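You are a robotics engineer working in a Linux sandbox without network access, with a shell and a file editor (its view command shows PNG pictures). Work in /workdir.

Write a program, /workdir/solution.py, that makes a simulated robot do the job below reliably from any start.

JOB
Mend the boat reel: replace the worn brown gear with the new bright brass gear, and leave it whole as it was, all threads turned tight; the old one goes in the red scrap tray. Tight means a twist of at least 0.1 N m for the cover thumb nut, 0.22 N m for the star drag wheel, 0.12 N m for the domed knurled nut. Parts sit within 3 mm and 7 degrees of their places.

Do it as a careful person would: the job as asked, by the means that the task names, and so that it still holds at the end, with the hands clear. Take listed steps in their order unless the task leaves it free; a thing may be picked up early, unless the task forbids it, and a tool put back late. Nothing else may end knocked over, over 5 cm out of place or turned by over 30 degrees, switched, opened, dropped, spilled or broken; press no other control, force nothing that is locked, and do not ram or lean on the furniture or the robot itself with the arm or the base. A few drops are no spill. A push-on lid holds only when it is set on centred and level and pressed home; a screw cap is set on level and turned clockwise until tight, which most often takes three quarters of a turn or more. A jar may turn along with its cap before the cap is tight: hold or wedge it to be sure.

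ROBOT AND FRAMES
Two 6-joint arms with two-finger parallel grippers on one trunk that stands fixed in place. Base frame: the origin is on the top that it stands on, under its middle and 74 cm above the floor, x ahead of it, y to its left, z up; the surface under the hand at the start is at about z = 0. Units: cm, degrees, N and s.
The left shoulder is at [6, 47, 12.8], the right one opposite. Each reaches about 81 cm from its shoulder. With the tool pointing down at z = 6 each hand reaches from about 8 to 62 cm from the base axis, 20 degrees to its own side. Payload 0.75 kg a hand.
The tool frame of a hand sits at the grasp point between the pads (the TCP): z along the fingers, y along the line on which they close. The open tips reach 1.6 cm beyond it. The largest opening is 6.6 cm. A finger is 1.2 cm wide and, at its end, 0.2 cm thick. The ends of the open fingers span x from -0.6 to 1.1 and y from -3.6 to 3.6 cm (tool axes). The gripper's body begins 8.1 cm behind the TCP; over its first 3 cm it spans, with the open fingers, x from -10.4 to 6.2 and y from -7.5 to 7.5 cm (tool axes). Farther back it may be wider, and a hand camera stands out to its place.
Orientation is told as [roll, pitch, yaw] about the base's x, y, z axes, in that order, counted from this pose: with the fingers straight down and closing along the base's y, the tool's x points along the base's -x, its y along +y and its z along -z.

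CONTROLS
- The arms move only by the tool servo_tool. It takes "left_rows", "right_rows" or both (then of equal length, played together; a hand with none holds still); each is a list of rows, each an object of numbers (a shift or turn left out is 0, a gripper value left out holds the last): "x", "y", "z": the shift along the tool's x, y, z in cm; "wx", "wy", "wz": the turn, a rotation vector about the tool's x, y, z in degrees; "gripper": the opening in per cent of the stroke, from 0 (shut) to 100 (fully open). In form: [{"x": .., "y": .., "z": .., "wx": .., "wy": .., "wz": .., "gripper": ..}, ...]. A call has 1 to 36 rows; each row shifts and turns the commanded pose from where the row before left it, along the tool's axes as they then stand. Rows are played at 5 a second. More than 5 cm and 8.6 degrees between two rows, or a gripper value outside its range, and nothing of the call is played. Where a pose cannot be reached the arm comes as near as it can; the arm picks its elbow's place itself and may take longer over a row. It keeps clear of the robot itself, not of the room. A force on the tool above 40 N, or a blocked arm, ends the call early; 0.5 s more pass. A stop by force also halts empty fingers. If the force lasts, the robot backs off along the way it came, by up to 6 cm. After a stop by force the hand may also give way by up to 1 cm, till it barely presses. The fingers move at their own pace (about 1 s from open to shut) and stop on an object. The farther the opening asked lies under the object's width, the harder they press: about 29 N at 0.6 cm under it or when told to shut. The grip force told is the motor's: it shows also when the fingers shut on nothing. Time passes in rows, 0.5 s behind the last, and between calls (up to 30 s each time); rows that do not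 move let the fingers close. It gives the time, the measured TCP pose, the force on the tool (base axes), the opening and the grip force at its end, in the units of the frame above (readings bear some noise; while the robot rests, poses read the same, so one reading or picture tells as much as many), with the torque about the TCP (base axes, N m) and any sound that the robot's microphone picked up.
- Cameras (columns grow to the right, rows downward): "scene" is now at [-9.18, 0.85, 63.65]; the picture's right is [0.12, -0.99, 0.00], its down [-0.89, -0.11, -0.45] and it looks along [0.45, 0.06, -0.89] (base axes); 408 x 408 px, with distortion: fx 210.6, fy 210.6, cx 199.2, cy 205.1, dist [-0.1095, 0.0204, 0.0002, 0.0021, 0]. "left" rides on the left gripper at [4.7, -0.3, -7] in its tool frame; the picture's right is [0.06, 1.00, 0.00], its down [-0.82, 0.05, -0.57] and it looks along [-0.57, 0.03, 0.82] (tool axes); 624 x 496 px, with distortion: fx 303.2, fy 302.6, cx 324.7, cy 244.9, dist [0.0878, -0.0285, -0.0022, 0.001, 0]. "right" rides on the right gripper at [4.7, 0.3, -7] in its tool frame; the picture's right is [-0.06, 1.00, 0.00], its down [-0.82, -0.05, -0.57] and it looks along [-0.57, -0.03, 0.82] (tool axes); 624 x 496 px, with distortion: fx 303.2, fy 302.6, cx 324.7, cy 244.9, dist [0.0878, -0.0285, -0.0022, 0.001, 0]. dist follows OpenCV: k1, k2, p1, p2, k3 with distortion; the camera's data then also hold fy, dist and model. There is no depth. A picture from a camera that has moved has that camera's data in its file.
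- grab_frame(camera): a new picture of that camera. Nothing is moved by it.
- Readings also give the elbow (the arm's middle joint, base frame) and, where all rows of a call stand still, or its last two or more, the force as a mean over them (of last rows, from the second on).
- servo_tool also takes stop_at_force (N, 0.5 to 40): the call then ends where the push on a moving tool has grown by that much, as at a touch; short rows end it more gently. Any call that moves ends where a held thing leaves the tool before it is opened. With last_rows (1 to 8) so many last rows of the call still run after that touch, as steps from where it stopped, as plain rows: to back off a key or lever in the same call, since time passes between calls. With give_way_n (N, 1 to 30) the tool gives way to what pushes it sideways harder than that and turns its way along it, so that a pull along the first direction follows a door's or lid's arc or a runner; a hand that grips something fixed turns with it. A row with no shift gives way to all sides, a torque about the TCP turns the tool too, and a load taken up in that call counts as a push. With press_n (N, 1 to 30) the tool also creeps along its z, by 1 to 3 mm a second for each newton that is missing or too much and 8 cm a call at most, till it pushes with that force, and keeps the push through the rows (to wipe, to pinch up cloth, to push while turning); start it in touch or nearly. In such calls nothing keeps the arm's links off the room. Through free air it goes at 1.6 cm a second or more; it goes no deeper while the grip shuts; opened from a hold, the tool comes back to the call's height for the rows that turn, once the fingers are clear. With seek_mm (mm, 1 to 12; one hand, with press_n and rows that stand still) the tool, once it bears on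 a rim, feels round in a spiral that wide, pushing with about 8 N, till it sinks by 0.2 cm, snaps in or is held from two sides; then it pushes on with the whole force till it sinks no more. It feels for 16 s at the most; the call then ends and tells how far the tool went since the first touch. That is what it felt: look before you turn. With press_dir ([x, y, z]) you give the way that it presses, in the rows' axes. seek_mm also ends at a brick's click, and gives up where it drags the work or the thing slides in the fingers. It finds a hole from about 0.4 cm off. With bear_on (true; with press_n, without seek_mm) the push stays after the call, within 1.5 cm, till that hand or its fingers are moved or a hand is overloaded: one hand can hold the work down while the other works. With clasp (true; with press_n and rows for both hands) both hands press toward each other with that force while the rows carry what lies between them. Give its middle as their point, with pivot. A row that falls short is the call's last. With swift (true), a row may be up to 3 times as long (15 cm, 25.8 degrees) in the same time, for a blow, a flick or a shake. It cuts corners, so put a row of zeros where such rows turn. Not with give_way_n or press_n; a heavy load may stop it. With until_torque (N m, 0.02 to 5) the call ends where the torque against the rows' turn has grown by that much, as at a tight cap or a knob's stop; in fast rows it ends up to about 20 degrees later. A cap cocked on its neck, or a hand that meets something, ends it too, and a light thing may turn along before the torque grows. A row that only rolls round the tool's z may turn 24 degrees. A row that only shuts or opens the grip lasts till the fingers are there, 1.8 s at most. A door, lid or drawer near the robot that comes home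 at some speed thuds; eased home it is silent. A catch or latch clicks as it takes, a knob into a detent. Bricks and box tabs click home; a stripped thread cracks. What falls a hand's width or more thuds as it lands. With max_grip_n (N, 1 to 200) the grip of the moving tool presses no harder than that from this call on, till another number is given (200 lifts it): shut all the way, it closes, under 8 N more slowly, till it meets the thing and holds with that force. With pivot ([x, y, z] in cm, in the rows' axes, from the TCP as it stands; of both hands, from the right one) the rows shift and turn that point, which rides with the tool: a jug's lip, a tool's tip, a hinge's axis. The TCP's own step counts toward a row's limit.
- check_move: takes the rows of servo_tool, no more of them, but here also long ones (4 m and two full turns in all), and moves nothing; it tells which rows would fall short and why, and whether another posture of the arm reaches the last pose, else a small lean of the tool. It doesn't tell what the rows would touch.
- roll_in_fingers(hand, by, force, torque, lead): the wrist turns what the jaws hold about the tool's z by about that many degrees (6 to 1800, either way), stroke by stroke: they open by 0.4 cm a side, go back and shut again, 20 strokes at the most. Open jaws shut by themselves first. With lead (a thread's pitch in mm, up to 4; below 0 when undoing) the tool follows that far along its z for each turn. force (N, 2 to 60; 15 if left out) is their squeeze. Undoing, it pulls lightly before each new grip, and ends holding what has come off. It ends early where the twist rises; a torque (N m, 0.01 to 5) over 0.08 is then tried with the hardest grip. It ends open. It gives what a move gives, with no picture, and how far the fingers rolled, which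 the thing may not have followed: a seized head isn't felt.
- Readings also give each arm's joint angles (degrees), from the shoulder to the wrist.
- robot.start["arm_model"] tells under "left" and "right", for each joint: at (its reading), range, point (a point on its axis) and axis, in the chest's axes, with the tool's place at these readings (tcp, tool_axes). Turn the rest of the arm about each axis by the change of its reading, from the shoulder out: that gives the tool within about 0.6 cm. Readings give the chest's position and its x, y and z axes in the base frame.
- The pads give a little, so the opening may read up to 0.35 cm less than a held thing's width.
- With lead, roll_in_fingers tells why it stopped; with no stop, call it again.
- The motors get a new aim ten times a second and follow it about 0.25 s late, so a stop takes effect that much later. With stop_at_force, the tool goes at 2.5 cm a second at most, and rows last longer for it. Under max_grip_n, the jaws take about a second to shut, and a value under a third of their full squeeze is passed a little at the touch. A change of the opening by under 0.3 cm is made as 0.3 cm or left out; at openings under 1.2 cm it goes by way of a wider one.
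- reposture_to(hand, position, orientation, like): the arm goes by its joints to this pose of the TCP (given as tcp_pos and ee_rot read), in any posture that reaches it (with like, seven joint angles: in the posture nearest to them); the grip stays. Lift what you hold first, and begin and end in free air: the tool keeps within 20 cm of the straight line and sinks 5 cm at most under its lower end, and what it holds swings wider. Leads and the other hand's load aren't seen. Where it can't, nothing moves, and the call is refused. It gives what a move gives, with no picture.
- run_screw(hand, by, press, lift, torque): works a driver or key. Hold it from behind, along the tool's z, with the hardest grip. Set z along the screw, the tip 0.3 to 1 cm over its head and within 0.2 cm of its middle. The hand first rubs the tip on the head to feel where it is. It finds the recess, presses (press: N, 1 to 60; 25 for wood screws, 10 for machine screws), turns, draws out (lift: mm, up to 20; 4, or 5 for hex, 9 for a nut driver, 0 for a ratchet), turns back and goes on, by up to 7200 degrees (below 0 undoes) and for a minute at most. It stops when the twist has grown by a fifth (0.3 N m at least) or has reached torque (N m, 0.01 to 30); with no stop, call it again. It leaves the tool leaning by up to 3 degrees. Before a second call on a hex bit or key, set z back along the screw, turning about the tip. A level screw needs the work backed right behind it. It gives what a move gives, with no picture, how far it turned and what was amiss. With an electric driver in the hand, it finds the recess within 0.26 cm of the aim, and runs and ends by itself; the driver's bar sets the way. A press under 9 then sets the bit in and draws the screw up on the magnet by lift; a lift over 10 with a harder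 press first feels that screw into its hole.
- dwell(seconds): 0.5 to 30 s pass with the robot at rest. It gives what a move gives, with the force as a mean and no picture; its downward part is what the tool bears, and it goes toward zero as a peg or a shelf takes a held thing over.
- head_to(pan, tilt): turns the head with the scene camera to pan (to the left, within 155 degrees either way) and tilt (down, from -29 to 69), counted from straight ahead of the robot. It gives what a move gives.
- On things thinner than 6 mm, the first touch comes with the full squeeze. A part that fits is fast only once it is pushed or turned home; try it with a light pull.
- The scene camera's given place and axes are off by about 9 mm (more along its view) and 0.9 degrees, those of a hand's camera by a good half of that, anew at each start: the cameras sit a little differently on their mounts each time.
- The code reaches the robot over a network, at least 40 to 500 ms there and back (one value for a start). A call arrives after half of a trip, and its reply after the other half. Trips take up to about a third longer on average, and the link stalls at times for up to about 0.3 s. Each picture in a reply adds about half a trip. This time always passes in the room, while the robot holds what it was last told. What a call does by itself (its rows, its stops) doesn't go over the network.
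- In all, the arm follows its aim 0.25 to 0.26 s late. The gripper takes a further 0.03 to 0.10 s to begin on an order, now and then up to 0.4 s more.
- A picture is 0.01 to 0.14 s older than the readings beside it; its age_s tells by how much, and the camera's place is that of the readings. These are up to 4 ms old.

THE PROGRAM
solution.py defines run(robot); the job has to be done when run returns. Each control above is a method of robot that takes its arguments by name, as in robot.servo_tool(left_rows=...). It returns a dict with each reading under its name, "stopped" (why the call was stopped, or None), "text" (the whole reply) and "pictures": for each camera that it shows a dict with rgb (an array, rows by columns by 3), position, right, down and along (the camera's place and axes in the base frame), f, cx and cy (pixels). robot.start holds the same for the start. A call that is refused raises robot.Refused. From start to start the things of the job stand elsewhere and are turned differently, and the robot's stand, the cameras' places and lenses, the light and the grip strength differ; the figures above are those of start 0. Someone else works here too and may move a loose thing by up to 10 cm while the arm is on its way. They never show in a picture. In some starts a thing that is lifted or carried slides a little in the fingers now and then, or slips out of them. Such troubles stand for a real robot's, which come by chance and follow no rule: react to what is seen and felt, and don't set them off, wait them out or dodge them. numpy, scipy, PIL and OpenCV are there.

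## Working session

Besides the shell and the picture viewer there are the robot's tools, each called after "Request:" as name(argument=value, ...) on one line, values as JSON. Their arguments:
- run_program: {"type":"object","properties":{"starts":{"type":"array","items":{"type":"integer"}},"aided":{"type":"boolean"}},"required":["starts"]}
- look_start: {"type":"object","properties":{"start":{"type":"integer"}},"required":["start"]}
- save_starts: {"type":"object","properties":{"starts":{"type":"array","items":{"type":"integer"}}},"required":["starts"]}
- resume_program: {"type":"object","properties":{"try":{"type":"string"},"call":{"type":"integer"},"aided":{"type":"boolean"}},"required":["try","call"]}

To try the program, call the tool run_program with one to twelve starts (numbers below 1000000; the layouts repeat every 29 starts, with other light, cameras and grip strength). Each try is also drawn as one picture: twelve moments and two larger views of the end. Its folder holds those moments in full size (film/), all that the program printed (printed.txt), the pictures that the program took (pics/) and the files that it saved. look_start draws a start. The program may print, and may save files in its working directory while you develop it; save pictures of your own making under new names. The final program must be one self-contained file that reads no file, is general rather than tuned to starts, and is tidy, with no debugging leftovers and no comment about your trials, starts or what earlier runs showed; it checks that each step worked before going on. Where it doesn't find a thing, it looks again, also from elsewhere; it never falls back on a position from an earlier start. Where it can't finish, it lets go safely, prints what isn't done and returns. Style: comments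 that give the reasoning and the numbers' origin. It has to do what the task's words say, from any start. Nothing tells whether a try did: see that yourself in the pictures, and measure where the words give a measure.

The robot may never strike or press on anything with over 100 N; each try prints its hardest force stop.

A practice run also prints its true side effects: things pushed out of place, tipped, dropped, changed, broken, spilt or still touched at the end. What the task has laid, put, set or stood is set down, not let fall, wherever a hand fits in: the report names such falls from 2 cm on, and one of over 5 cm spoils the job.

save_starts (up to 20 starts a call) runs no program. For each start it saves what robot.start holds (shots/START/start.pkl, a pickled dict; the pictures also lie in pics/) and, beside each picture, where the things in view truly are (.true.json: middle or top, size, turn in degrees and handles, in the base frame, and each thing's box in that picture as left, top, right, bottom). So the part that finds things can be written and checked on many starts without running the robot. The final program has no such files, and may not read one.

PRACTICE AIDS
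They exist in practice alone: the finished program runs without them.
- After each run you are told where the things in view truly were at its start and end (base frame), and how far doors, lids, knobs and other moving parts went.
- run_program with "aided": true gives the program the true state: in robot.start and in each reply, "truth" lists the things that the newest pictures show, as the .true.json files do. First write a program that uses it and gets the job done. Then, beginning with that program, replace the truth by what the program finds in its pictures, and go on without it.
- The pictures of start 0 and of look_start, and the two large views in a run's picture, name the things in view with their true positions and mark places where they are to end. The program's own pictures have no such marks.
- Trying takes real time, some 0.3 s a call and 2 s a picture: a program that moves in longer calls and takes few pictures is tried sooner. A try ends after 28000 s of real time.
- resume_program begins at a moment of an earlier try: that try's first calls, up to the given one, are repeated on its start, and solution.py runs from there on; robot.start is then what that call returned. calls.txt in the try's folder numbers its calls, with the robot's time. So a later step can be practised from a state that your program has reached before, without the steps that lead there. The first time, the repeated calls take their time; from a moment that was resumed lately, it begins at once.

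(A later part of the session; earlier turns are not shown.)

Request:
look_start(start=2)

```text
time: 0.0
left_tcp_pos: [30.03, 47.02, 32.59]
left_ee_rot: [0.0, 0.4, 0.0]
left_wrist_force: [0.1, 1.3, 0.4]
left_wrist_torque: [0.01, 0.0, -0.01]
left_gripper_width: 6.6
left_gripper_force: 0.2
left_joint angles: [-0.1, -19.3, 0.0, 90.9, 0.0, 108.9, -0.2]
left_elbow: [1.71, 46.99, 43.1]
right_tcp_pos: [30.14, -18.7, 32.37]
right_ee_rot: [-0.2, 0.4, 0.1]
right_wrist_force: [0.0, 0.2, -0.1]
right_wrist_torque: [0.0, 0.02, 0.0]
right_gripper_width: 6.6
right_gripper_force: 0.0
right_joint angles: [49.4, 6.2, 0.0, 63.6, 0.3, 110.6, 49.4]
right_elbow: [11.91, -39.98, 42.01]
chest position: [-0.01, 0.0, 12.81]
chest axes: [[1.0, -0.0002, 0.0], [0.0002, 1.0, 0.0], [0.0, 0.0, 1.0]]
head pan, tilt: [-7.8, 61.2]
pictures: runs/003_start2/pics/000_scene.png, runs/003_start2/pics/000_right.png, runs/003_start2/pics/000_left.png
```

```bash
mkdir -p /workdir/dev; cd /workdir; cat > dev/base0.py <<'E'
import numpy as np, cv2, pickle, time
from scipy.spatial.transform import Rotation as Rot
R0=np.diag([-1.,1,-1])
def rpy2R(a): return Rot.from_euler('xyz',a,degrees=True).as_matrix()@R0
def R2rpy(R): return Rot.from_matrix(R@R0).as_euler('xyz',degrees=True)
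class X:
    def __init__(s,robot):
        s.r=robot; s.last=robot.start; s.log=[]
    def pose(s,h): return np.array(s.last[h+'_tcp_pos']),rpy2R(s.last[h+'_ee_rot'])
    def show(s,h,tag=''):
        l=s.last
        print(tag,'t',l['time'],l[h+'_tcp_pos'],l[h+'_ee_rot'],'F',l[h+'_wrist_force'],'T',l[h+'_wrist_torque'],'w',l[h+'_gripper_width'],l[h+'_gripper_force'],'q',l[h+'_joint angles'],l['stopped'])
    def servo(s,h,rows,**k):
        t=time.time()
        s.last=s.r.servo_tool(**{h+'_rows':rows},**k)
        s.dt=time.time()-t
        return s.last
    def rows(s,p0,Ra,p1,Rb,step=3.,ang=8.):
        rv=Rot.from_matrix(Ra.T@Rb).as_rotvec()
        n=int(max(1,np.ceil(np.linalg.norm(p1-p0)/step),np.ceil(np.degrees(np.linalg.norm(rv))/ang)))
        out=[]
        for i in range(n):
            Ri=Ra@Rot.from_rotvec(rv*i/n).as_matrix()
            d=Ri.T@(p1-p0)/n; w=np.degrees(rv/n)
            out.append(dict(x=d[0],y=d[1],z=d[2],wx=w[0],wy=w[1],wz=w[2]))
        return [{k:float(v) for k,v in r.items()} for r in out]
    def go(s,h,p,rpy,**k):
        p0,Ra=s.pose(h)
        s.servo(h,s.rows(p0,Ra,np.array(p,float),rpy2R(rpy)),**k)
        s.show(h,f'go {p} {rpy} ->')
    def pic(s,c,name):
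        t=time.time()
        r=s.r.grab_frame(camera=c)
        print('pic',name,time.time()-t)
        pickle.dump(r,open(name+'.pkl','wb'))
        cv2.imwrite(name+'.png',r['pictures'][c]['rgb'][:,:,::-1])
        return r
E
cat > dev/e1.py <<'E'
def run(robot):
    x=X(robot); h='right'
    print(robot.start.get('truth'))
    x.go(h,[22,-0.3,26],[0,0,0])
    print({k:(v if k!='pictures' else list(v)) for k,v in x.last.items()}, x.dt)
    x.servo(h,[{}]); x.show(h,'still')
    x.servo(h,[{}]); x.show(h,'still')
    r=x.pic(h,'a0')
    print({k:(v if k!='pictures' else list(v)) for k,v in r.items()})
    x.go(h,[22,-0.3,20],[0,0,0]); x.pic(h,'a1')
    x.go(h,[22,-0.3,20],[0,0,90]); x.pic(h,'a2')
    x.go(h,[22,-0.3,20],[0,0,179]); x.pic(h,'a3')
    x.go(h,[22,-0.3,20],[0,0,45]); x.pic(h,'a4')
    x.go(h,[22,-0.3,20],[0,0,-90]); x.pic(h,'a5')
    x.go(h,[15,-20,20],[0,0,0]); x.pic(h,'a6')
    x.go(h,[15,-20,8],[0,0,0]); x.pic(h,'a7')
    x.go(h,[15.8,-12.1,5],[0,0,0]); x.pic(h,'a8')
    x.go(h,[15.8,-22.1,20],[0,0,0])
    for g in [100,60,30,0]:
        x.servo(h,[{'gripper':g}]); x.show(h,'g'); x.pic(h,f'g{g}')
    h='left'
    x.go(h,[38,19,20],[0,-20,0]); x.pic(h,'l0')
    x.go(h,[38,9,20],[0,-20,0]); x.pic(h,'l1')
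    x.go(h,[40,-1,20],[0,-20,0]); x.pic(h,'l2')
E
cat dev/base0.py dev/e1.py > solution.py
```

```text
(no output)
```

Request:
run_program(starts=[0], aided=true)

```text
start 0: the program ran to its end; ended at 44 s after 35 calls; force stops 0; side effects: none; picture: runs/004_start0/film.png
truly, at the start (base frame, cm): bright brass gear middle [15.8, -12.1, 1.6], turned -44.0 degrees; gear case cover middle [22.0, 1.0, 9.9], turned -90.0 degrees; twin knob handle middle [22.0, -0.3, 15.6], turned -90.0 degrees; cover thumb nut middle [24.1, 3.8, 11.3], turned -90.0 degrees; cover thumb nut middle [19.9, 3.8, 11.3], turned -90.0 degrees; star drag wheel middle [22.0, -0.5, 13.2], turned -90.0 degrees; domed knurled nut middle [22.0, -0.3, 15.3], turned -90.0 degrees; red scrap tray top [21.3, 18.0, 0.4], turned -90.0 degrees; leaflet middle [46.6, 9.9, 13.3], turned -79.0 degrees; red scrap tray middle [21.3, 18.0, 1.1], turned -90.0 degrees; surf reel spool middle [30.8, 38.8, 3.0], turned -90.0 degrees; yellow parts board middle [12.9, -20.7, 0.9], turned -94.0 degrees; clutch hood middle [20.3, 38.5, 1.7], turned -90.0 degrees; white parts board middle [27.2, 45.0, 0.8], turned -90.0 degrees; roller clutch middle [19.8, 46.2, 1.6], turned -90.0 degrees; surf reel rotor middle [30.6, 50.5, 3.7], turned -90.0 degrees
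truly, at the end (base frame, cm): bright brass gear middle [15.8, -12.1, 1.6], turned -44.0 degrees; gear case cover middle [22.0, 1.0, 9.9], turned -90.0 degrees; twin knob handle middle [22.0, -0.3, 15.6], turned -90.0 degrees; cover thumb nut middle [19.9, 3.8, 11.3], turned -90.0 degrees; star drag wheel middle [22.0, -0.5, 13.2], turned -90.0 degrees; domed knurled nut middle [22.0, -0.3, 15.3], turned -90.0 degrees; red scrap tray top [21.3, 18.0, 0.4], turned -90.0 degrees; leaflet middle [46.6, 9.9, 13.3], turned -79.0 degrees; yellow parts board middle [12.9, -20.7, 0.9], turned -94.0 degrees; red scrap tray middle [21.3, 18.0, 1.1], turned -90.0 degrees; surf reel spool middle [30.8, 38.8, 3.0], turned -90.0 degrees
9 [21.95, -0.36, 20.43] [0.3, -0.3, 45.7] F [-2.4, -7.5, -7.7] T [0.36, -0.02, 0.01] w 6.6 0.0 q [71.0, 28.2, 0.0, 54.1, 0.2, 97.3, 25.3] None
pic a4 0.7109591960906982
go [22, -0.3, 20] [0, 0, -90] -> t 21.5 [22.05, -0.33, 20.26] [0.2, 0.4, -89.9] F [1.7, 5.8, 1.5] T [-0.03, 0.09, 0.04] w 6.6 0.0 q [71.0, 28.2, 0.0, 54.5, 0.0, 96.8, 160.9] None
pic a5 0.9639778137207031
go [15, -20, 20] [0, 0, 0] -> t 25.0 [14.98, -19.86, 20.02] [0.2, 0.1, -1.4] F [4.3, 9.3, 2.7] T [-0.04, 0.11, -0.05] w 6.6 0.1 q [71.5, -13.7, 0.0, 110.1, 0.2, 83.4, 72.9] None
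pic a6 0.7153124809265137
go [15, -20, 8] [0, 0, 0] -> t 27.1 [14.95, -20.1, 8.96] [1.4, -0.7, 0.5] F [0.5, 0.8, 6.0] T [-0.32, 0.18, -0.09] w 6.6 0.1 q [71.7, -8.4, 0.0, 127.1, -0.2, 59.8, 71.3] None
pic a7 0.8464035987854004
go [15.8, -12.1, 5] [0, 0, 0] -> t 28.9 [15.89, -12.57, 4.61] [-0.7, 0.3, 0.1] F [-2.5, -10.6, 1.7] T [-0.29, 0.08, 0.08] w 6.6 0.1 q [73.9, 10.2, 0.0, 113.6, 0.1, 57.0, 73.7] None
pic a8 0.6833140850067139
go [15.8, -22.1, 20] [0, 0, 0] -> t 31.4 [15.58, -21.68, 18.99] [-1.0, 0.4, 0.2] F [-0.5, 2.7, -6.4] T [0.34, -0.12, -0.04] w 6.6 0.0 q [69.2, -15.4, 0.0, 113.7, 0.1, 82.8, 69.0] None
g t 32.3 [15.56, -21.71, 19.03] [-1.1, 0.5, 0.2] F [0.0, 3.2, -7.0] T [0.35, -0.16, -0.06] w 6.6 0.1 q [69.2, -15.5, 0.0, 113.7, 0.1, 82.9, 69.0] None
pic g100 0.9722650051116943
g t 34.0 [15.65, -21.8, 19.14] [-0.9, 0.4, 0.2] F [1.1, 4.1, -3.6] T [0.03, -0.07, -0.02] w 4.0 0.1 q [69.0, -15.7, 0.0, 113.7, 0.1, 83.0, 68.8] None
pic g60 0.676710844039917
g t 35.8 [15.66, -21.79, 19.16] [-0.9, 0.4, 0.2] F [0.3, 0.5, -7.0] T [0.39, -0.04, -0.03] w 2.0 0.2 q [69.0, -15.7, 0.0, 113.7, 0.1, 83.0, 68.8] None
pic g30 0.6518418788909912
g t 37.2 [15.67, -21.78, 19.18] [-0.9, 0.3, 0.2] F [0.3, 0.0, -6.5] T [0.42, -0.06, -0.02] w 0.0 22.5 q [69.0, -15.7, 0.0, 113.6, 0.0, 83.0, 68.8] None
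pic g0 0.712554931640625
go [38, 19, 20] [0, -20, 0] -> t 39.5 [37.97, 18.9, 19.93] [0.0, -19.3, -0.3] F [5.6, -6.0, 4.4] T [0.16, 0.29, 0.06] w 6.6 0.1 q [47.9, 4.1, 0.0, 92.7, -14.9, 70.6, 51.0] None
pic l0 0.7748439311981201
go [38, 9, 20] [0, -20, 0] -> t 41.4 [37.97, 9.36, 20.06] [-0.2, -20.6, 0.3] F [-9.1, 12.4, -5.6] T [-0.26, -0.08, -0.08] w 6.6 0.1 q [56.4, 18.4, 0.0, 72.7, -17.4, 77.6, 58.7] None
pic l1 0.7001364231109619
go [40, -1, 20] [0, -20, 0] -> t 43.3 [39.92, -0.3, 20.09] [0.1, -20.0, 0.1] F [-7.7, 14.7, -5.2] T [-0.25, -0.05, -0.13] w 6.6 0.0 q [60.2, 49.8, 0.0, 18.2, -17.6, 101.4, 55.2] None
pic l2 0.8076021671295166
```

```bash
cd /workdir/runs/004_start0; ls . pics film | head -120; cut -c1-2500 printed.txt | head -16; cat calls.txt | head -20
```

```text
.:
a0.pkl
a0.png
a1.pkl
a1.png
a2.pkl
a2.png
a3.pkl
a3.png
a4.pkl
a4.png
a5.pkl
a5.png
a6.pkl
a6.png
a7.pkl
a7.png
a8.pkl
a8.png
calls.txt
film
film.png
g0.pkl
g0.png
g100.pkl
g100.png
g30.pkl
g30.png
g60.pkl
g60.png
l0.pkl
l0.png
l1.pkl
l1.png
l2.pkl
l2.png
pics
printed.txt
solution.py

film:
00_0s.png
01_5s.png
02_5s.png
03_12s.png
04_22s.png
05_27s.png
06_27s.png
07_32s.png
08_37s.png
09_43s.png
10_43s.png
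11_44s.png

pics:
000_left.json
000_left.png
000_right.json
000_right.png
000_scene.json
000_scene.png
004_right.json
004_right.png
007_right.json
007_right.png
009_right.json
009_right.png
012_right.json
012_right.png
014_right.json
014_right.png
017_right.json
017_right.png
019_right.json
019_right.png
022_right.json
022_right.png
024_right.json
024_right.png
028_right.json
028_right.png
030_right.json
030_right.png
032_right.json
032_right.png
034_right.json
034_right.png
037_left.json
037_left.png
039_left.json
039_left.png
042_left.json
042_left.png
[{'name': 'bright brass gear', 'centre': [15.8, -12.1, 1.6], 'size': [3.8, 3.8, 1.5], 'yaw': -44.0, 'tilt': 0, 'foot_top_z': [0.8, 2.3]}, {'name': 'gear case cover', 'centre': [22.0, 1.0, 9.9], 'size': [7.2, 5.8, 3.0], 'yaw': -90.0, 'tilt': 0, 'foot_top_z': [8.4, 11.4]}, {'name': 'twin knob handle', 'centre': [22.0, -0.3, 15.6], 'size': [12.3, 2.1, 3.3], 'yaw': -90.0, 'tilt': 0, 'foot_top_z': [13.9, 17.2]}, {'name': 'cover thumb nut', 'centre': [24.1, 3.8, 11.3], 'size': [2.0, 2.0, 1.4], 'yaw': -90.0, 'tilt': 0, 'foot_top_z': [10.6, 12.0]}, {'name': 'cover thumb nut', 'centre': [19.9, 3.8, 11.3], 'size': [2.0, 2.0, 1.4], 'yaw': -90.0, 'tilt': 0, 'foot_top_z': [10.6, 12.0]}, {'name': 'star drag wheel', 'centre': [22.0, -0.5, 13.2], 'size': [5.4, 5.6, 1.0], 'yaw': -90.0, 'tilt': 0, 'foot_top_z': [12.7, 13.7]}, {'name': 'domed knurled nut', 'centre': [22.0, -0.3, 15.3], 'size': [2.1, 2.1, 1.6], 'yaw': -90.0, 'tilt': 0, 'foot_top_z': [14.5, 16.0]}, {'name': 'red scrap tray', 'top': [21.3, 18.0, 0.4], 'size': [11.0, 9.0], 'yaw': -90.0}, {'name': 'leaflet', 'centre': [46.6, 9.9, 13.3], 'size': [42.0, 19.3, 26.5], 'yaw': -79.0, 'tilt': 0, 'foot_top_z': [0.0, 26.5]}, {'name': 'red scrap tray', 'centre': [21.3, 18.0, 1.1], 'size':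 [12.0, 10.0, 2.2], 'yaw': -90.0, 'tilt': 0, 'foot_top_z': [0.0, 2.2]}, {'name': 'surf reel spool', 'centre': [30.8, 38.8, 3.0], 'size': [6.1, 6.1, 4.4], 'yaw': -90.0, 'tilt': 0, 'foot_top_z': [0.8, 5.2]}, {'name': 'yellow parts board', 'centre': [12.9, -20.7, 0.9], 'size': [25.0, 20.8, 1.8], 'yaw': -94.0, 'tilt': 0, 'foot_top_z': [0.0, 1.8]}, {'name': 'clutch hood', 'centre': [20.3, 38.5, 1.7], 'size': [3.8, 3.8, 1.9], 'yaw': -90.0, 'tilt': 0, 'foot_top_z': [0.8, 2.7]}, {'name': 'white parts board', 'centre': [27.2, 45.0, 0.8], 'size': [22.0, 20.3, 1.6], 'yaw': -90.0, 'tilt': 0, 'foot_top_z': [0.0, 1.6]}, {'name': 'roller clutch', 'centre': [19.8, 46.2, 1.6], 'size': [2.8, 2.8, 1.6], 'yaw': -90.0, 'tilt': 0, 'foot_top_z': [0.8, 2.4]}, {'name': 'surf reel rotor', 'centre': [30.6, 50.5, 3.7], 'size': [8.7, 6.9, 5.8], 'yaw': -90.0, 'tilt': 0, 'foot_top_z': [0.8, 6.6]}]
go [22, -0.3, 26] [0, 0, 0] -> t 1.7 [22.03, -0.75, 26.31] [0.1, -0.1, 0.1] F [-5.5, -18.9, -9.3] T [-0.26, 0.16, 0.06] w 6.6 0.1 q [70.9, 32.5, 0.0, 35.2, 0.0, 112.1, 70.7] None
{'stopped': None, 'text': "time: 1.7\nleft_tcp_pos: [29.71, 19.37, 32.27]\nleft_ee_rot: [0.5, 0.4, 0.0]\nleft_wrist_force: [-0.2, 0.6, 0.9]\nleft_wrist_torque: [0.13, -0.01, 0.01]\nleft_gripper_width: 6.6\nleft_gripper_force: 0.0\nleft_joint angles: [49.4, 4.7, 0.0, 65.8, 0.0, 110.2, 49.3]\nleft_elbow: [11.5, 40.6, 42.2]\nright_tcp_pos: [22.03, -0.75, 26.31]\nright_ee_rot: [0.1, -0.1, 0.1]\nright_wrist_force: [-5.5, -18.9, -9.3]\nright_wrist_torque: [-0.26, 0.16, 0.06]\nright_gripper_width: 6.6\nright_gripper_force: 0.1\nright_joint angles: [70.9, 32.5, 0.0, 35.2, 0.0, 112.1, 70.7]\nright_elbow: [12.9, -27.0, 34.92]\nright joints allow a turn about the tool's z of: [100.0, -240.0]\nchest position: [-0.02, 0.02, 12.81]\nchest axes: [[1.0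, 0.0, 0.0], [0.0, 1.0, 0.0], [0.0, 0.0, 1.0]]\nhead pan, tilt: [7.1, 63.2]", 'time': 1.7, 'left_tcp_pos': [29.71, 19.37, 32.27], 'left_ee_rot': [0.5, 0.4, 0.0], 'left_wrist_force': [-0.2, 0.6, 0.9], 'left_wrist_torque': [0.13, -0.01, 0.01], 'left_gripper_width': 6.6, 'left_gripper_force': 0.0, 'left_joint angles': [49.4, 4.7, 0.0, 65.8, 0.0, 110.2, 49.3], 'left_elbow': [11.5, 40.6, 42.2], 'right_tcp_pos': [22.03, -0.75, 26.31], 'right_ee_rot': [0.1, -0.1, 0.1], 'right_wrist_force': [-5.5, -18.9, -9.3], 'right_wrist_torque': [-0.26, 0.16, 0.06], 'right_gripper_width': 6.6, 'right_gripper_force': 0.1, 'right_joint angles': [70.9, 32.5, 0.0, 35.2, 0.0, 112.1, 70.7], 'right_elbow': [12.9, -27.0, 34.92], "right joints allow a turn about the tool's z of": [100.0, -240.0], 'chest position': [-0.02, 0.02, 12.81], 'chest axes': [[1.0, 0.0, 0.0], [0.0, 1.0, 0.0], [0.0, 0.0, 1.0]], 'head pan, tilt': [7.1, 63.2], 'truth': [{'name': 'bright brass gear', 'centre': [15.8, -12.1, 1.6], 'size': [3.8, 3.8, 1.5], 'yaw': -44.0, 'tilt': 0, 'foot_top_z': [0.8, 2.3]}, {'name': 'gear case cover', 'centre': [22.0, 1.0, 9.9], 'size': [7.2, 5.8, 3.0], 'yaw': -90.0, 'tilt': 0, 'foot_top_z': [8.4, 11.4]}, {'name': 'twin knob handle', 'centre': [22.0, -0.3, 15.6], 'size': [12.3, 2.1, 3.3], 'yaw': -90.0, 'tilt': 0, 'foot_top_z': [13.9, 17.2]}, {'name': 'cover thumb nut', 'centre': [24.1, 3.8, 11.3], 'size': [2.0, 2.0, 1.4], 'yaw': -90.0, 'tilt': 0, 'foot_top_z': [10.6, 12.0]}, {'name': 'cover thumb nut', 'centre': [19.9, 3.8, 11.3], 'size': [2.0, 2.0, 1.4], 'yaw': -90.0, 'tilt': 0, 'foot_top_z': [10.6, 12.0]}, {'name': 'star drag wheel', 'centre': [22.0, -0.5, 13.2], 'size': [5.4, 5.6, 1.0], 'yaw': -90.0, 'tilt': 0, 'foot_top_z': [12.7, 13.7]}, {'name': 
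still t 2.6 [22.03, -0.62, 26.27] [0.3, -0.2, 0.1] F [-5.2, -19.0, -10.6] T [-0.1, 0.13, 0.06] w 6.6 0.0 q [71.0, 32.7, 0.0, 34.9, -0.1, 112.1, 70.8] None
still t 3.6 [22.03, -0.62, 26.27] [0.3, -0.2, 0.1] F [-6.0, -20.6, -9.4] T [-0.12, 0.18, 0.07] w 6.6 0.0 q [71.0, 32.7, 0.0, 34.9, -0.1, 112.1, 70.8] None
pic a0 0.7112624645233154
{'stopped': None, 'text': 'taken', 'taken': '', 'truth': [{'name': 'bright brass gear', 'centre': [15.8, -12.1, 1.6], 'size': [3.8, 3.8, 1.5], 'yaw': -44.0, 'tilt': 0, 'foot_top_z': [0.8, 2.3]}, {'name': 'gear case cover', 'centre': [22.0, 1.0, 9.9], 'size': [7.2, 5.8, 3.0], 'yaw': -90.0, 'tilt': 0, 'foot_top_z': [8.4, 11.4]}, {'name': 'twin knob handle', 'centre': [22.0, -0.3, 15.6], 'size': [12.3, 2.1, 3.3], 'yaw': -90.0, 'tilt': 0, 'foot_top_z': [13.9, 17.2]}, {'name': 'cover thumb nut', 'centre': [24.1, 3.8, 11.3], 'size': [2.0, 2.0, 1.4], 'yaw': -90.0, 'tilt': 0, 'foot_top_z': [10.6, 12.0]}, {'name': 'cover thumb nut', 'centre': [19.9, 3.8, 11.3], 'size': [2.0, 2.0, 1.4], 'yaw': -90.0, 'tilt': 0, 'foot_top_z': [10.6, 12.0]}, {'name': 'star drag wheel', 'centre': [22.0, -0.5, 13.2], 'size': [5.4, 5.6, 1.0], 'yaw': -90.0, 'tilt': 0, 'foot_top_z': [12.7, 13.7]}, {'name': 'domed knurled nut', 'centre': [22.0, -0.3, 15.3], 'size': [2.1, 2.1, 1.6], 'yaw': -90.0, 'tilt': 0, 'foot_top_z': [14.5, 16.0]}, {'name': 'red scrap tray', 'top': [21.3, 18.0, 0.4], 'size': [11.0, 9.0], 'yaw': -90.0}, {'name': 'leaflet', 'centre': [46.6, 9.9, 13.3], 'size': [42.0, 19.3, 26.5], 'yaw': -79.0, 'tilt': 0, 'foot_top_z': [0.0, 26.5]}, {'name': 'red scrap tray', 'centre': [21.3, 18.0, 1.1], 'size': [12.0, 10.0, 2.2], 'yaw': -90.0, 'tilt': 0, 'foot_top_z': [0.0, 2.2]}, {'name': 'yellow parts board', 'centre': [12.9, -20.7, 0.9], 'size': [25.0, 20.8, 1.8], 'yaw':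 -94.0, 'tilt': 0, 'foot_top_z': [0.0, 1.8]}, {'name': 'surf reel spool', 'centre': [30.8, 38.8, 3.0], 'size': [6.1, 6.1, 4.4], 'yaw': -90.0, 'tilt': 0, 'foot_top_z': [0.8, 5.2]}, {'name': 'clutch hood', 'centre': [20.3, 38.5, 1.7], 'size': [3.8, 3.8, 1.9], 'yaw': -90.0, 'tilt': 0, 'foot_top_z': [0.8, 2.7]}, {'name': 'white parts board', 'centre': [27.2, 45.0, 0.8], 'size': [22.0, 20.3, 1.6], 'yaw': -90.0, 'tilt': 0, 'foot_top_z': [0.0, 1.6]}, {'name': 'roller clutch', 'centre': [19.8, 46.2, 1.6], 'size': [2.8, 2.8, 1.6], 'yaw': -90.0, 'tilt': 0, 'foot_top_z': [0.8, 2.4]}, {'name': 'surf reel rotor', 'centre': [30.6, 50.5, 3.7], 'size': [8.7, 6.9, 5.8], 'yaw': -90.0, 'tilt': 0, 'foot_top_z': [0.8, 6.6]}], 'pictures': ['right']}
go [22, -0.3, 20] [0, 0, 0] -> t 5.3 [22.13, 0.15, 19.18] [-0.9, 0.1, 0.1] F [7.7, 19.0, 8.8] T [-0.14, 0.15, 0.06] w 6.6 0.1 q [71.2, 30.5, 0.0, 52.7, -0.2, 97.7, 71.1] None
pic a1 1.085451602935791
go [22, -0.3, 20] [0, 0, 90] -> t 8.8 [21.9, -0.23, 19.12] [0.3, 1.1, 89.6] F [1.7, 7.9, -2.3] T [0.36, -0.22, -0.01] w 6.6 0.1 q [71.2, 29.5, 0.0, 54.6, 0.0, 97.1, -18.4] None
pic a2 0.7367544174194336
go [22, -0.3, 20] [0, 0, 179] -> t 12.4 [21.89, -0.35, 20.14] [-0.2, 0.1, 179.0] F [-0.2, 4.1, -3.1] T [0.25, -0.17, -0.05] w 6.6 0.1 q [71.2, 28.2, 0.0, 54.7, -0.1, 96.9, -107.8] None
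pic a3 0.8579497337341309
go [22, -0.3, 20] [0, 0, 45] -> t 16.9 [21.95, -0.36, 20.43] [0.3, -0.3, 45.7] F [-2.4, -7.5, -7.7] T [0.36, -0.02, 0.01] w 6.6 0.0 q [71.0, 28.2, 0.0, 54.1, 0.2, 97.3, 25.3] None
pic a4 0.7109591960906982
go [22, -0.3, 20] [0, 0, -90] -> t 21.5 [22.05, -0.33, 20.26] [0.2, 0.4, -89.9] F [1.7, 5.8, 1.5] T [-0.03, 0.09, 0.04] w 6.6 0.0 q [71.0, 28.2, 0.0, 54.5, 0.0, 96.8, 160.9] None
1 1.7 s servo_tool
2 2.6 s servo_tool
3 3.6 s servo_tool
4 3.8 s grab_frame
5 5.3 s servo_tool
6 5.5 s grab_frame
7 8.8 s servo_tool
8 9.0 s grab_frame
9 12.4 s servo_tool
10 12.6 s grab_frame
11 16.9 s servo_tool
12 17.1 s grab_frame
13 21.5 s servo_tool
14 21.8 s grab_frame
15 25.0 s servo_tool
16 25.2 s grab_frame
17 27.1 s servo_tool
18 27.4 s grab_frame
19 28.9 s servo_tool
20 29.1 s grab_frame
```

View /workdir/runs/004_start0/film.png

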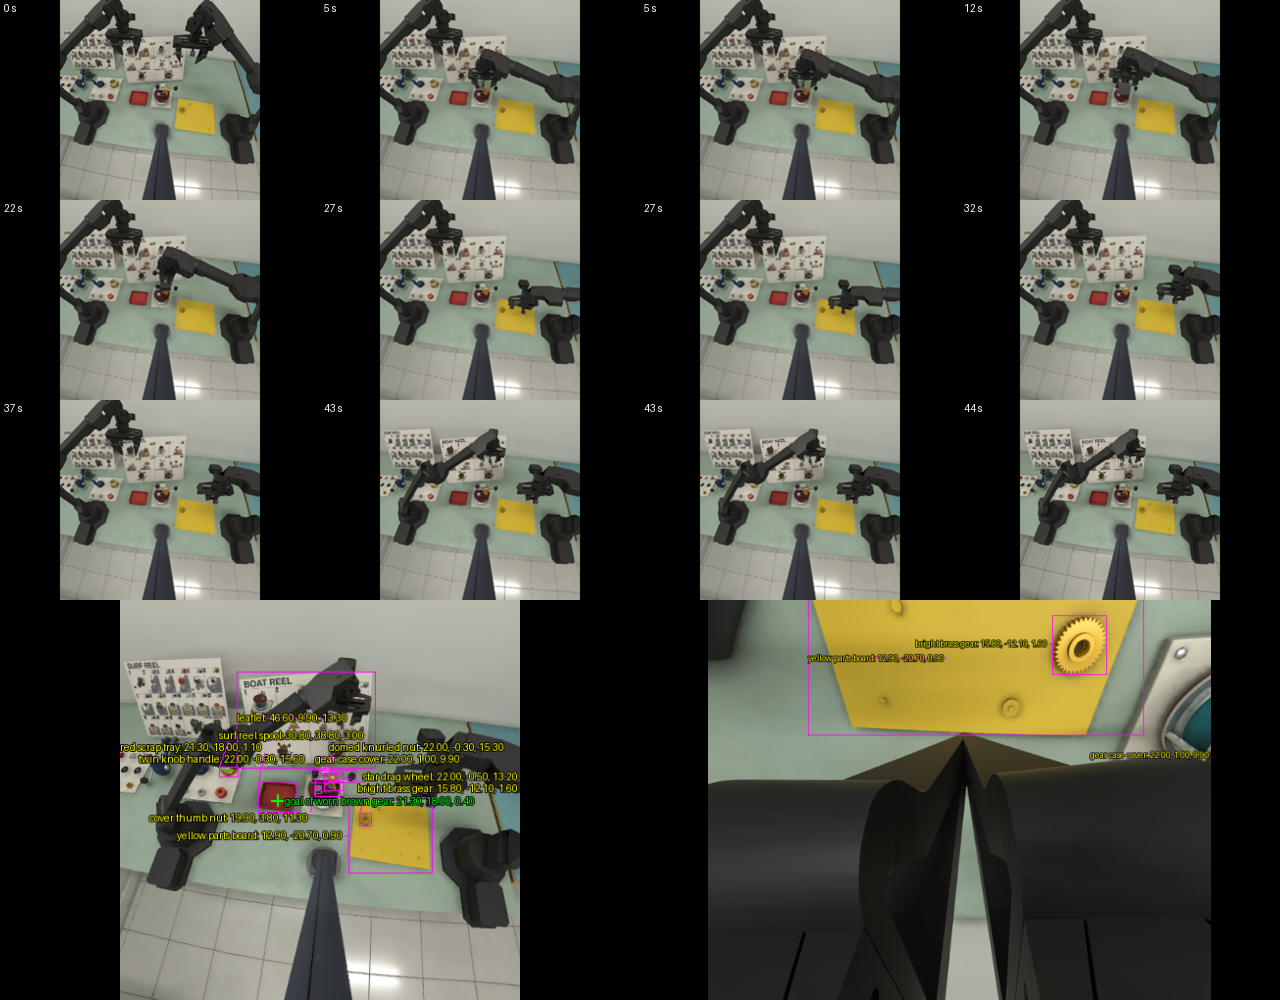

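```bash
cd /workdir; cat > dev/mont.py <<'E'
import sys,cv2,numpy as np
# usage: mont.py out cols scale files...
out,cols,sc=sys.argv[1],int(sys.argv[2]),float(sys.argv[3]); fs=sys.argv[4:]
ims=[]
for f in fs:
    im=cv2.imread(f); im=cv2.resize(im,None,fx=sc,fy=sc,interpolation=cv2.INTER_AREA if sc<1 else cv2.INTER_CUBIC)
    cv2.putText(im,f.split('/')[-1][:-4],(4,im.shape[0]-6),0,0.45,(0,255,255),1); ims.append(im)
h=max(i.shape[0] for i in ims); w=max(i.shape[1] for i in ims)
rows=(len(ims)+cols-1)//cols
M=np.zeros((rows*h,cols*w,3),np.uint8)
for k,im in enumerate(ims): M[k//cols*h:k//cols*h+im.shape[0],k%cols*w:k%cols*w+im.shape[1]]=im
cv2.imwrite(out,M)
E
cd runs/004_start0; python3 ../../dev/mont.py ../../m.png 3 1 a0.png a1.png a2.png a3.png a4.png a5.png;  python3 ../../dev/mont.py ../../m2.png 3 1 a6.png a7.png a8.png l0.png l1.png l2.png
```

```text
(no output)
```

View /workdir/m.png

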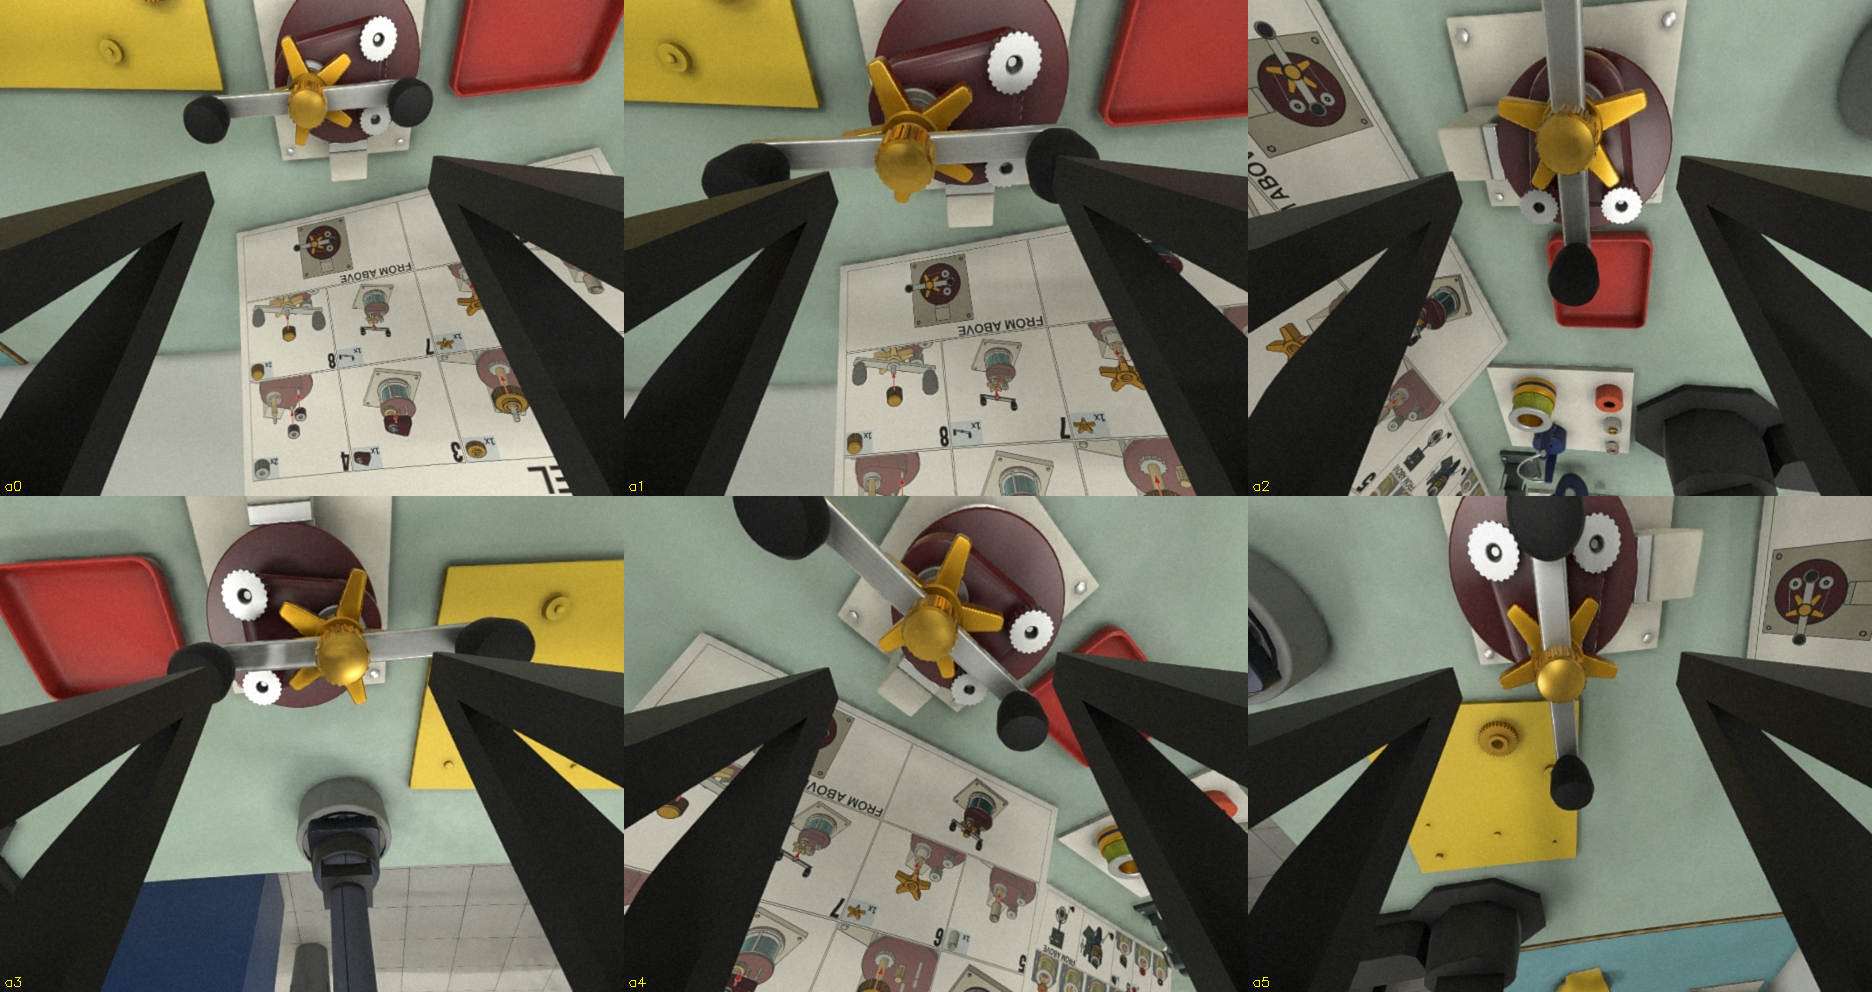

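View /workdir/m2.png

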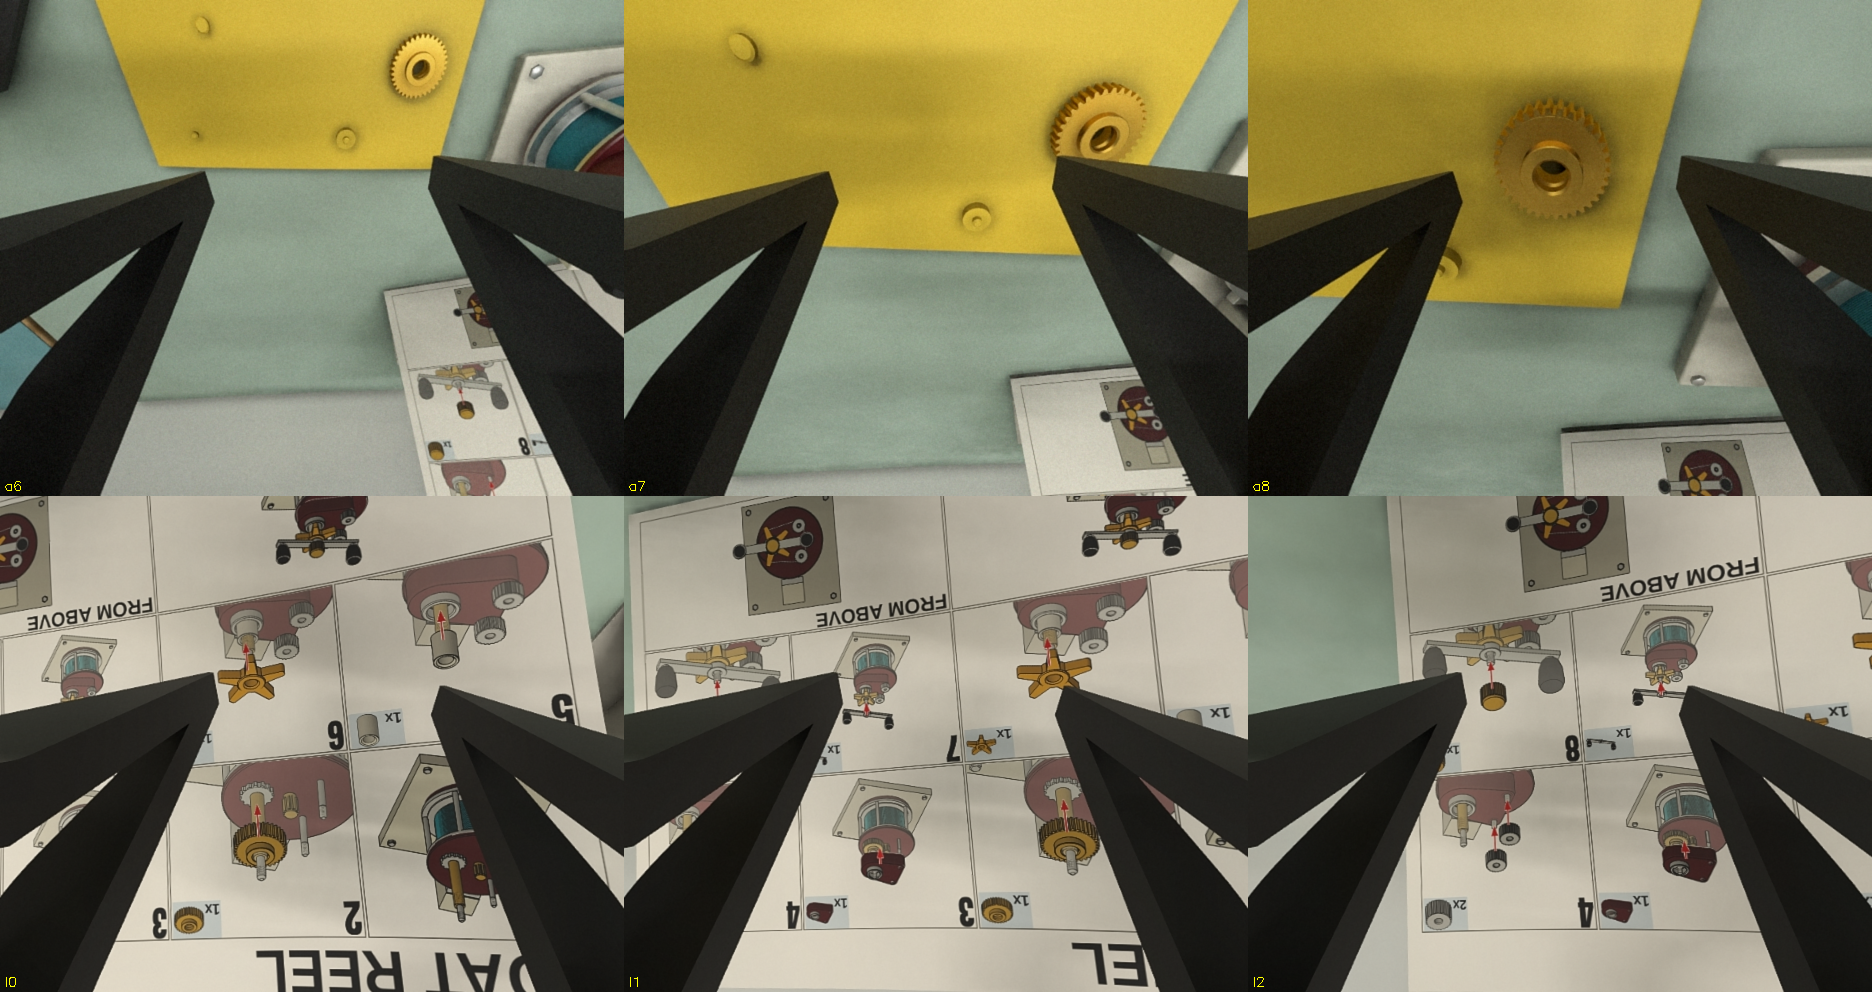

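```bash
cd /workdir/runs/004_start0; python3 -c "
import cv2,numpy as np
a=cv2.imread('l0.png')[::-1,::-1]; b=cv2.imread('l2.png')[::-1,::-1]
a=cv2.resize(a[40:470,60:470],None,fx=2.2,fy=2.2,interpolation=cv2.INTER_CUBIC); b=cv2.resize(b[40:470,100:480],None,fx=2.2,fy=2.2,interpolation=cv2.INTER_CUBIC)
cv2.imwrite('../../m.png',np.hstack([a,b]))
"; python3 ../../dev/mont.py ../../m2.png 2 1 g100.png g60.png g30.png g0.png; python3 -c "
import pickle
r=pickle.load(open('a1.pkl','rb'))
for t in r['truth']: print(t)
print({k:v for k,v in r['pictures']['right'].items() if k!='rgb'})
"
```

```text
{'name': 'bright brass gear', 'centre': [15.8, -12.1, 1.6], 'size': [3.8, 3.8, 1.5], 'yaw': -44.0, 'tilt': 0, 'foot_top_z': [0.8, 2.3]}
{'name': 'gear case cover', 'centre': [22.0, 1.0, 9.9], 'size': [7.2, 5.8, 3.0], 'yaw': -90.0, 'tilt': 0, 'foot_top_z': [8.4, 11.4]}
{'name': 'white spacer sleeve', 'centre': [22.0, -0.3, 11.5], 'size': [1.8, 1.8, 2.4], 'yaw': -90.0, 'tilt': 0, 'foot_top_z': [10.3, 12.7]}
{'name': 'twin knob handle', 'centre': [22.0, -0.3, 15.5], 'size': [12.3, 2.1, 3.3], 'yaw': -90.0, 'tilt': 0, 'foot_top_z': [13.9, 17.2]}
{'name': 'cover thumb nut', 'centre': [24.1, 3.8, 11.3], 'size': [2.0, 2.0, 1.4], 'yaw': -90.0, 'tilt': 0, 'foot_top_z': [10.6, 12.0]}
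{'name': 'cover thumb nut', 'centre': [19.9, 3.8, 11.3], 'size': [2.0, 2.0, 1.4], 'yaw': -90.0, 'tilt': 0, 'foot_top_z': [10.6, 12.0]}
{'name': 'star drag wheel', 'centre': [22.0, -0.5, 13.2], 'size': [5.4, 5.6, 1.0], 'yaw': -90.0, 'tilt': 0, 'foot_top_z': [12.7, 13.7]}
{'name': 'domed knurled nut', 'centre': [22.0, -0.3, 15.3], 'size': [2.1, 2.1, 1.6], 'yaw': -90.0, 'tilt': 0, 'foot_top_z': [14.5, 16.0]}
{'name': 'red scrap tray', 'top': [21.3, 18.0, 0.4], 'size': [11.0, 9.0], 'yaw': -90.0}
{'name': 'red scrap tray', 'centre': [21.3, 18.0, 1.1], 'size': [12.0, 10.0, 2.2], 'yaw': -90.0, 'tilt': 0, 'foot_top_z': [0.0, 2.2]}
{'name': 'leaflet', 'centre': [46.6, 9.9, 13.3], 'size': [42.0, 19.3, 26.5], 'yaw': -79.0, 'tilt': 0, 'foot_top_z': [0.0, 26.5]}
{'name': 'yellow parts board', 'centre': [12.9, -20.7, 0.9], 'size': [25.0, 20.8, 1.8], 'yaw': -94.0, 'tilt': 0, 'foot_top_z': [0.0, 1.8]}
{'name': 'surf reel spool', 'centre': [30.8, 38.8, 3.0], 'size': [6.1, 6.1, 4.4], 'yaw': -90.0, 'tilt': 0, 'foot_top_z': [0.8, 5.2]}
{'name': 'clutch hood', 'centre': [20.3, 38.5, 1.7], 'size': [3.8, 3.8, 1.9], 'yaw': -90.0, 'tilt': 0, 'foot_top_z': [0.8, 2.7]}
{'name': 'white parts board', 'centre': [27.2, 45.0, 0.8], 'size': [22.0, 20.3, 1.6], 'yaw': -90.0, 'tilt': 0, 'foot_top_z': [0.0, 1.6]}
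{'name': 'roller clutch', 'centre': [19.8, 46.2, 1.6], 'size': [2.8, 2.8, 1.6], 'yaw': -90.0, 'tilt': 0, 'foot_top_z': [0.8, 2.4]}
{'position': array([17.35,  0.41, 26.1 ]), 'right': array([ 0.0609,  0.998 , -0.0141]), 'down': array([ 0.8172, -0.0417,  0.5749]), 'along': array([ 0.5731, -0.0465, -0.8182]), 'f': 303.2, 'cx': 324.7, 'cy': 244.9, 'fy': 302.6, 'dist': array([ 0.0878, -0.0285, -0.0022,  0.001 ,  0.    ]), 'model': 'radial', 'age_s': 0.028}
```

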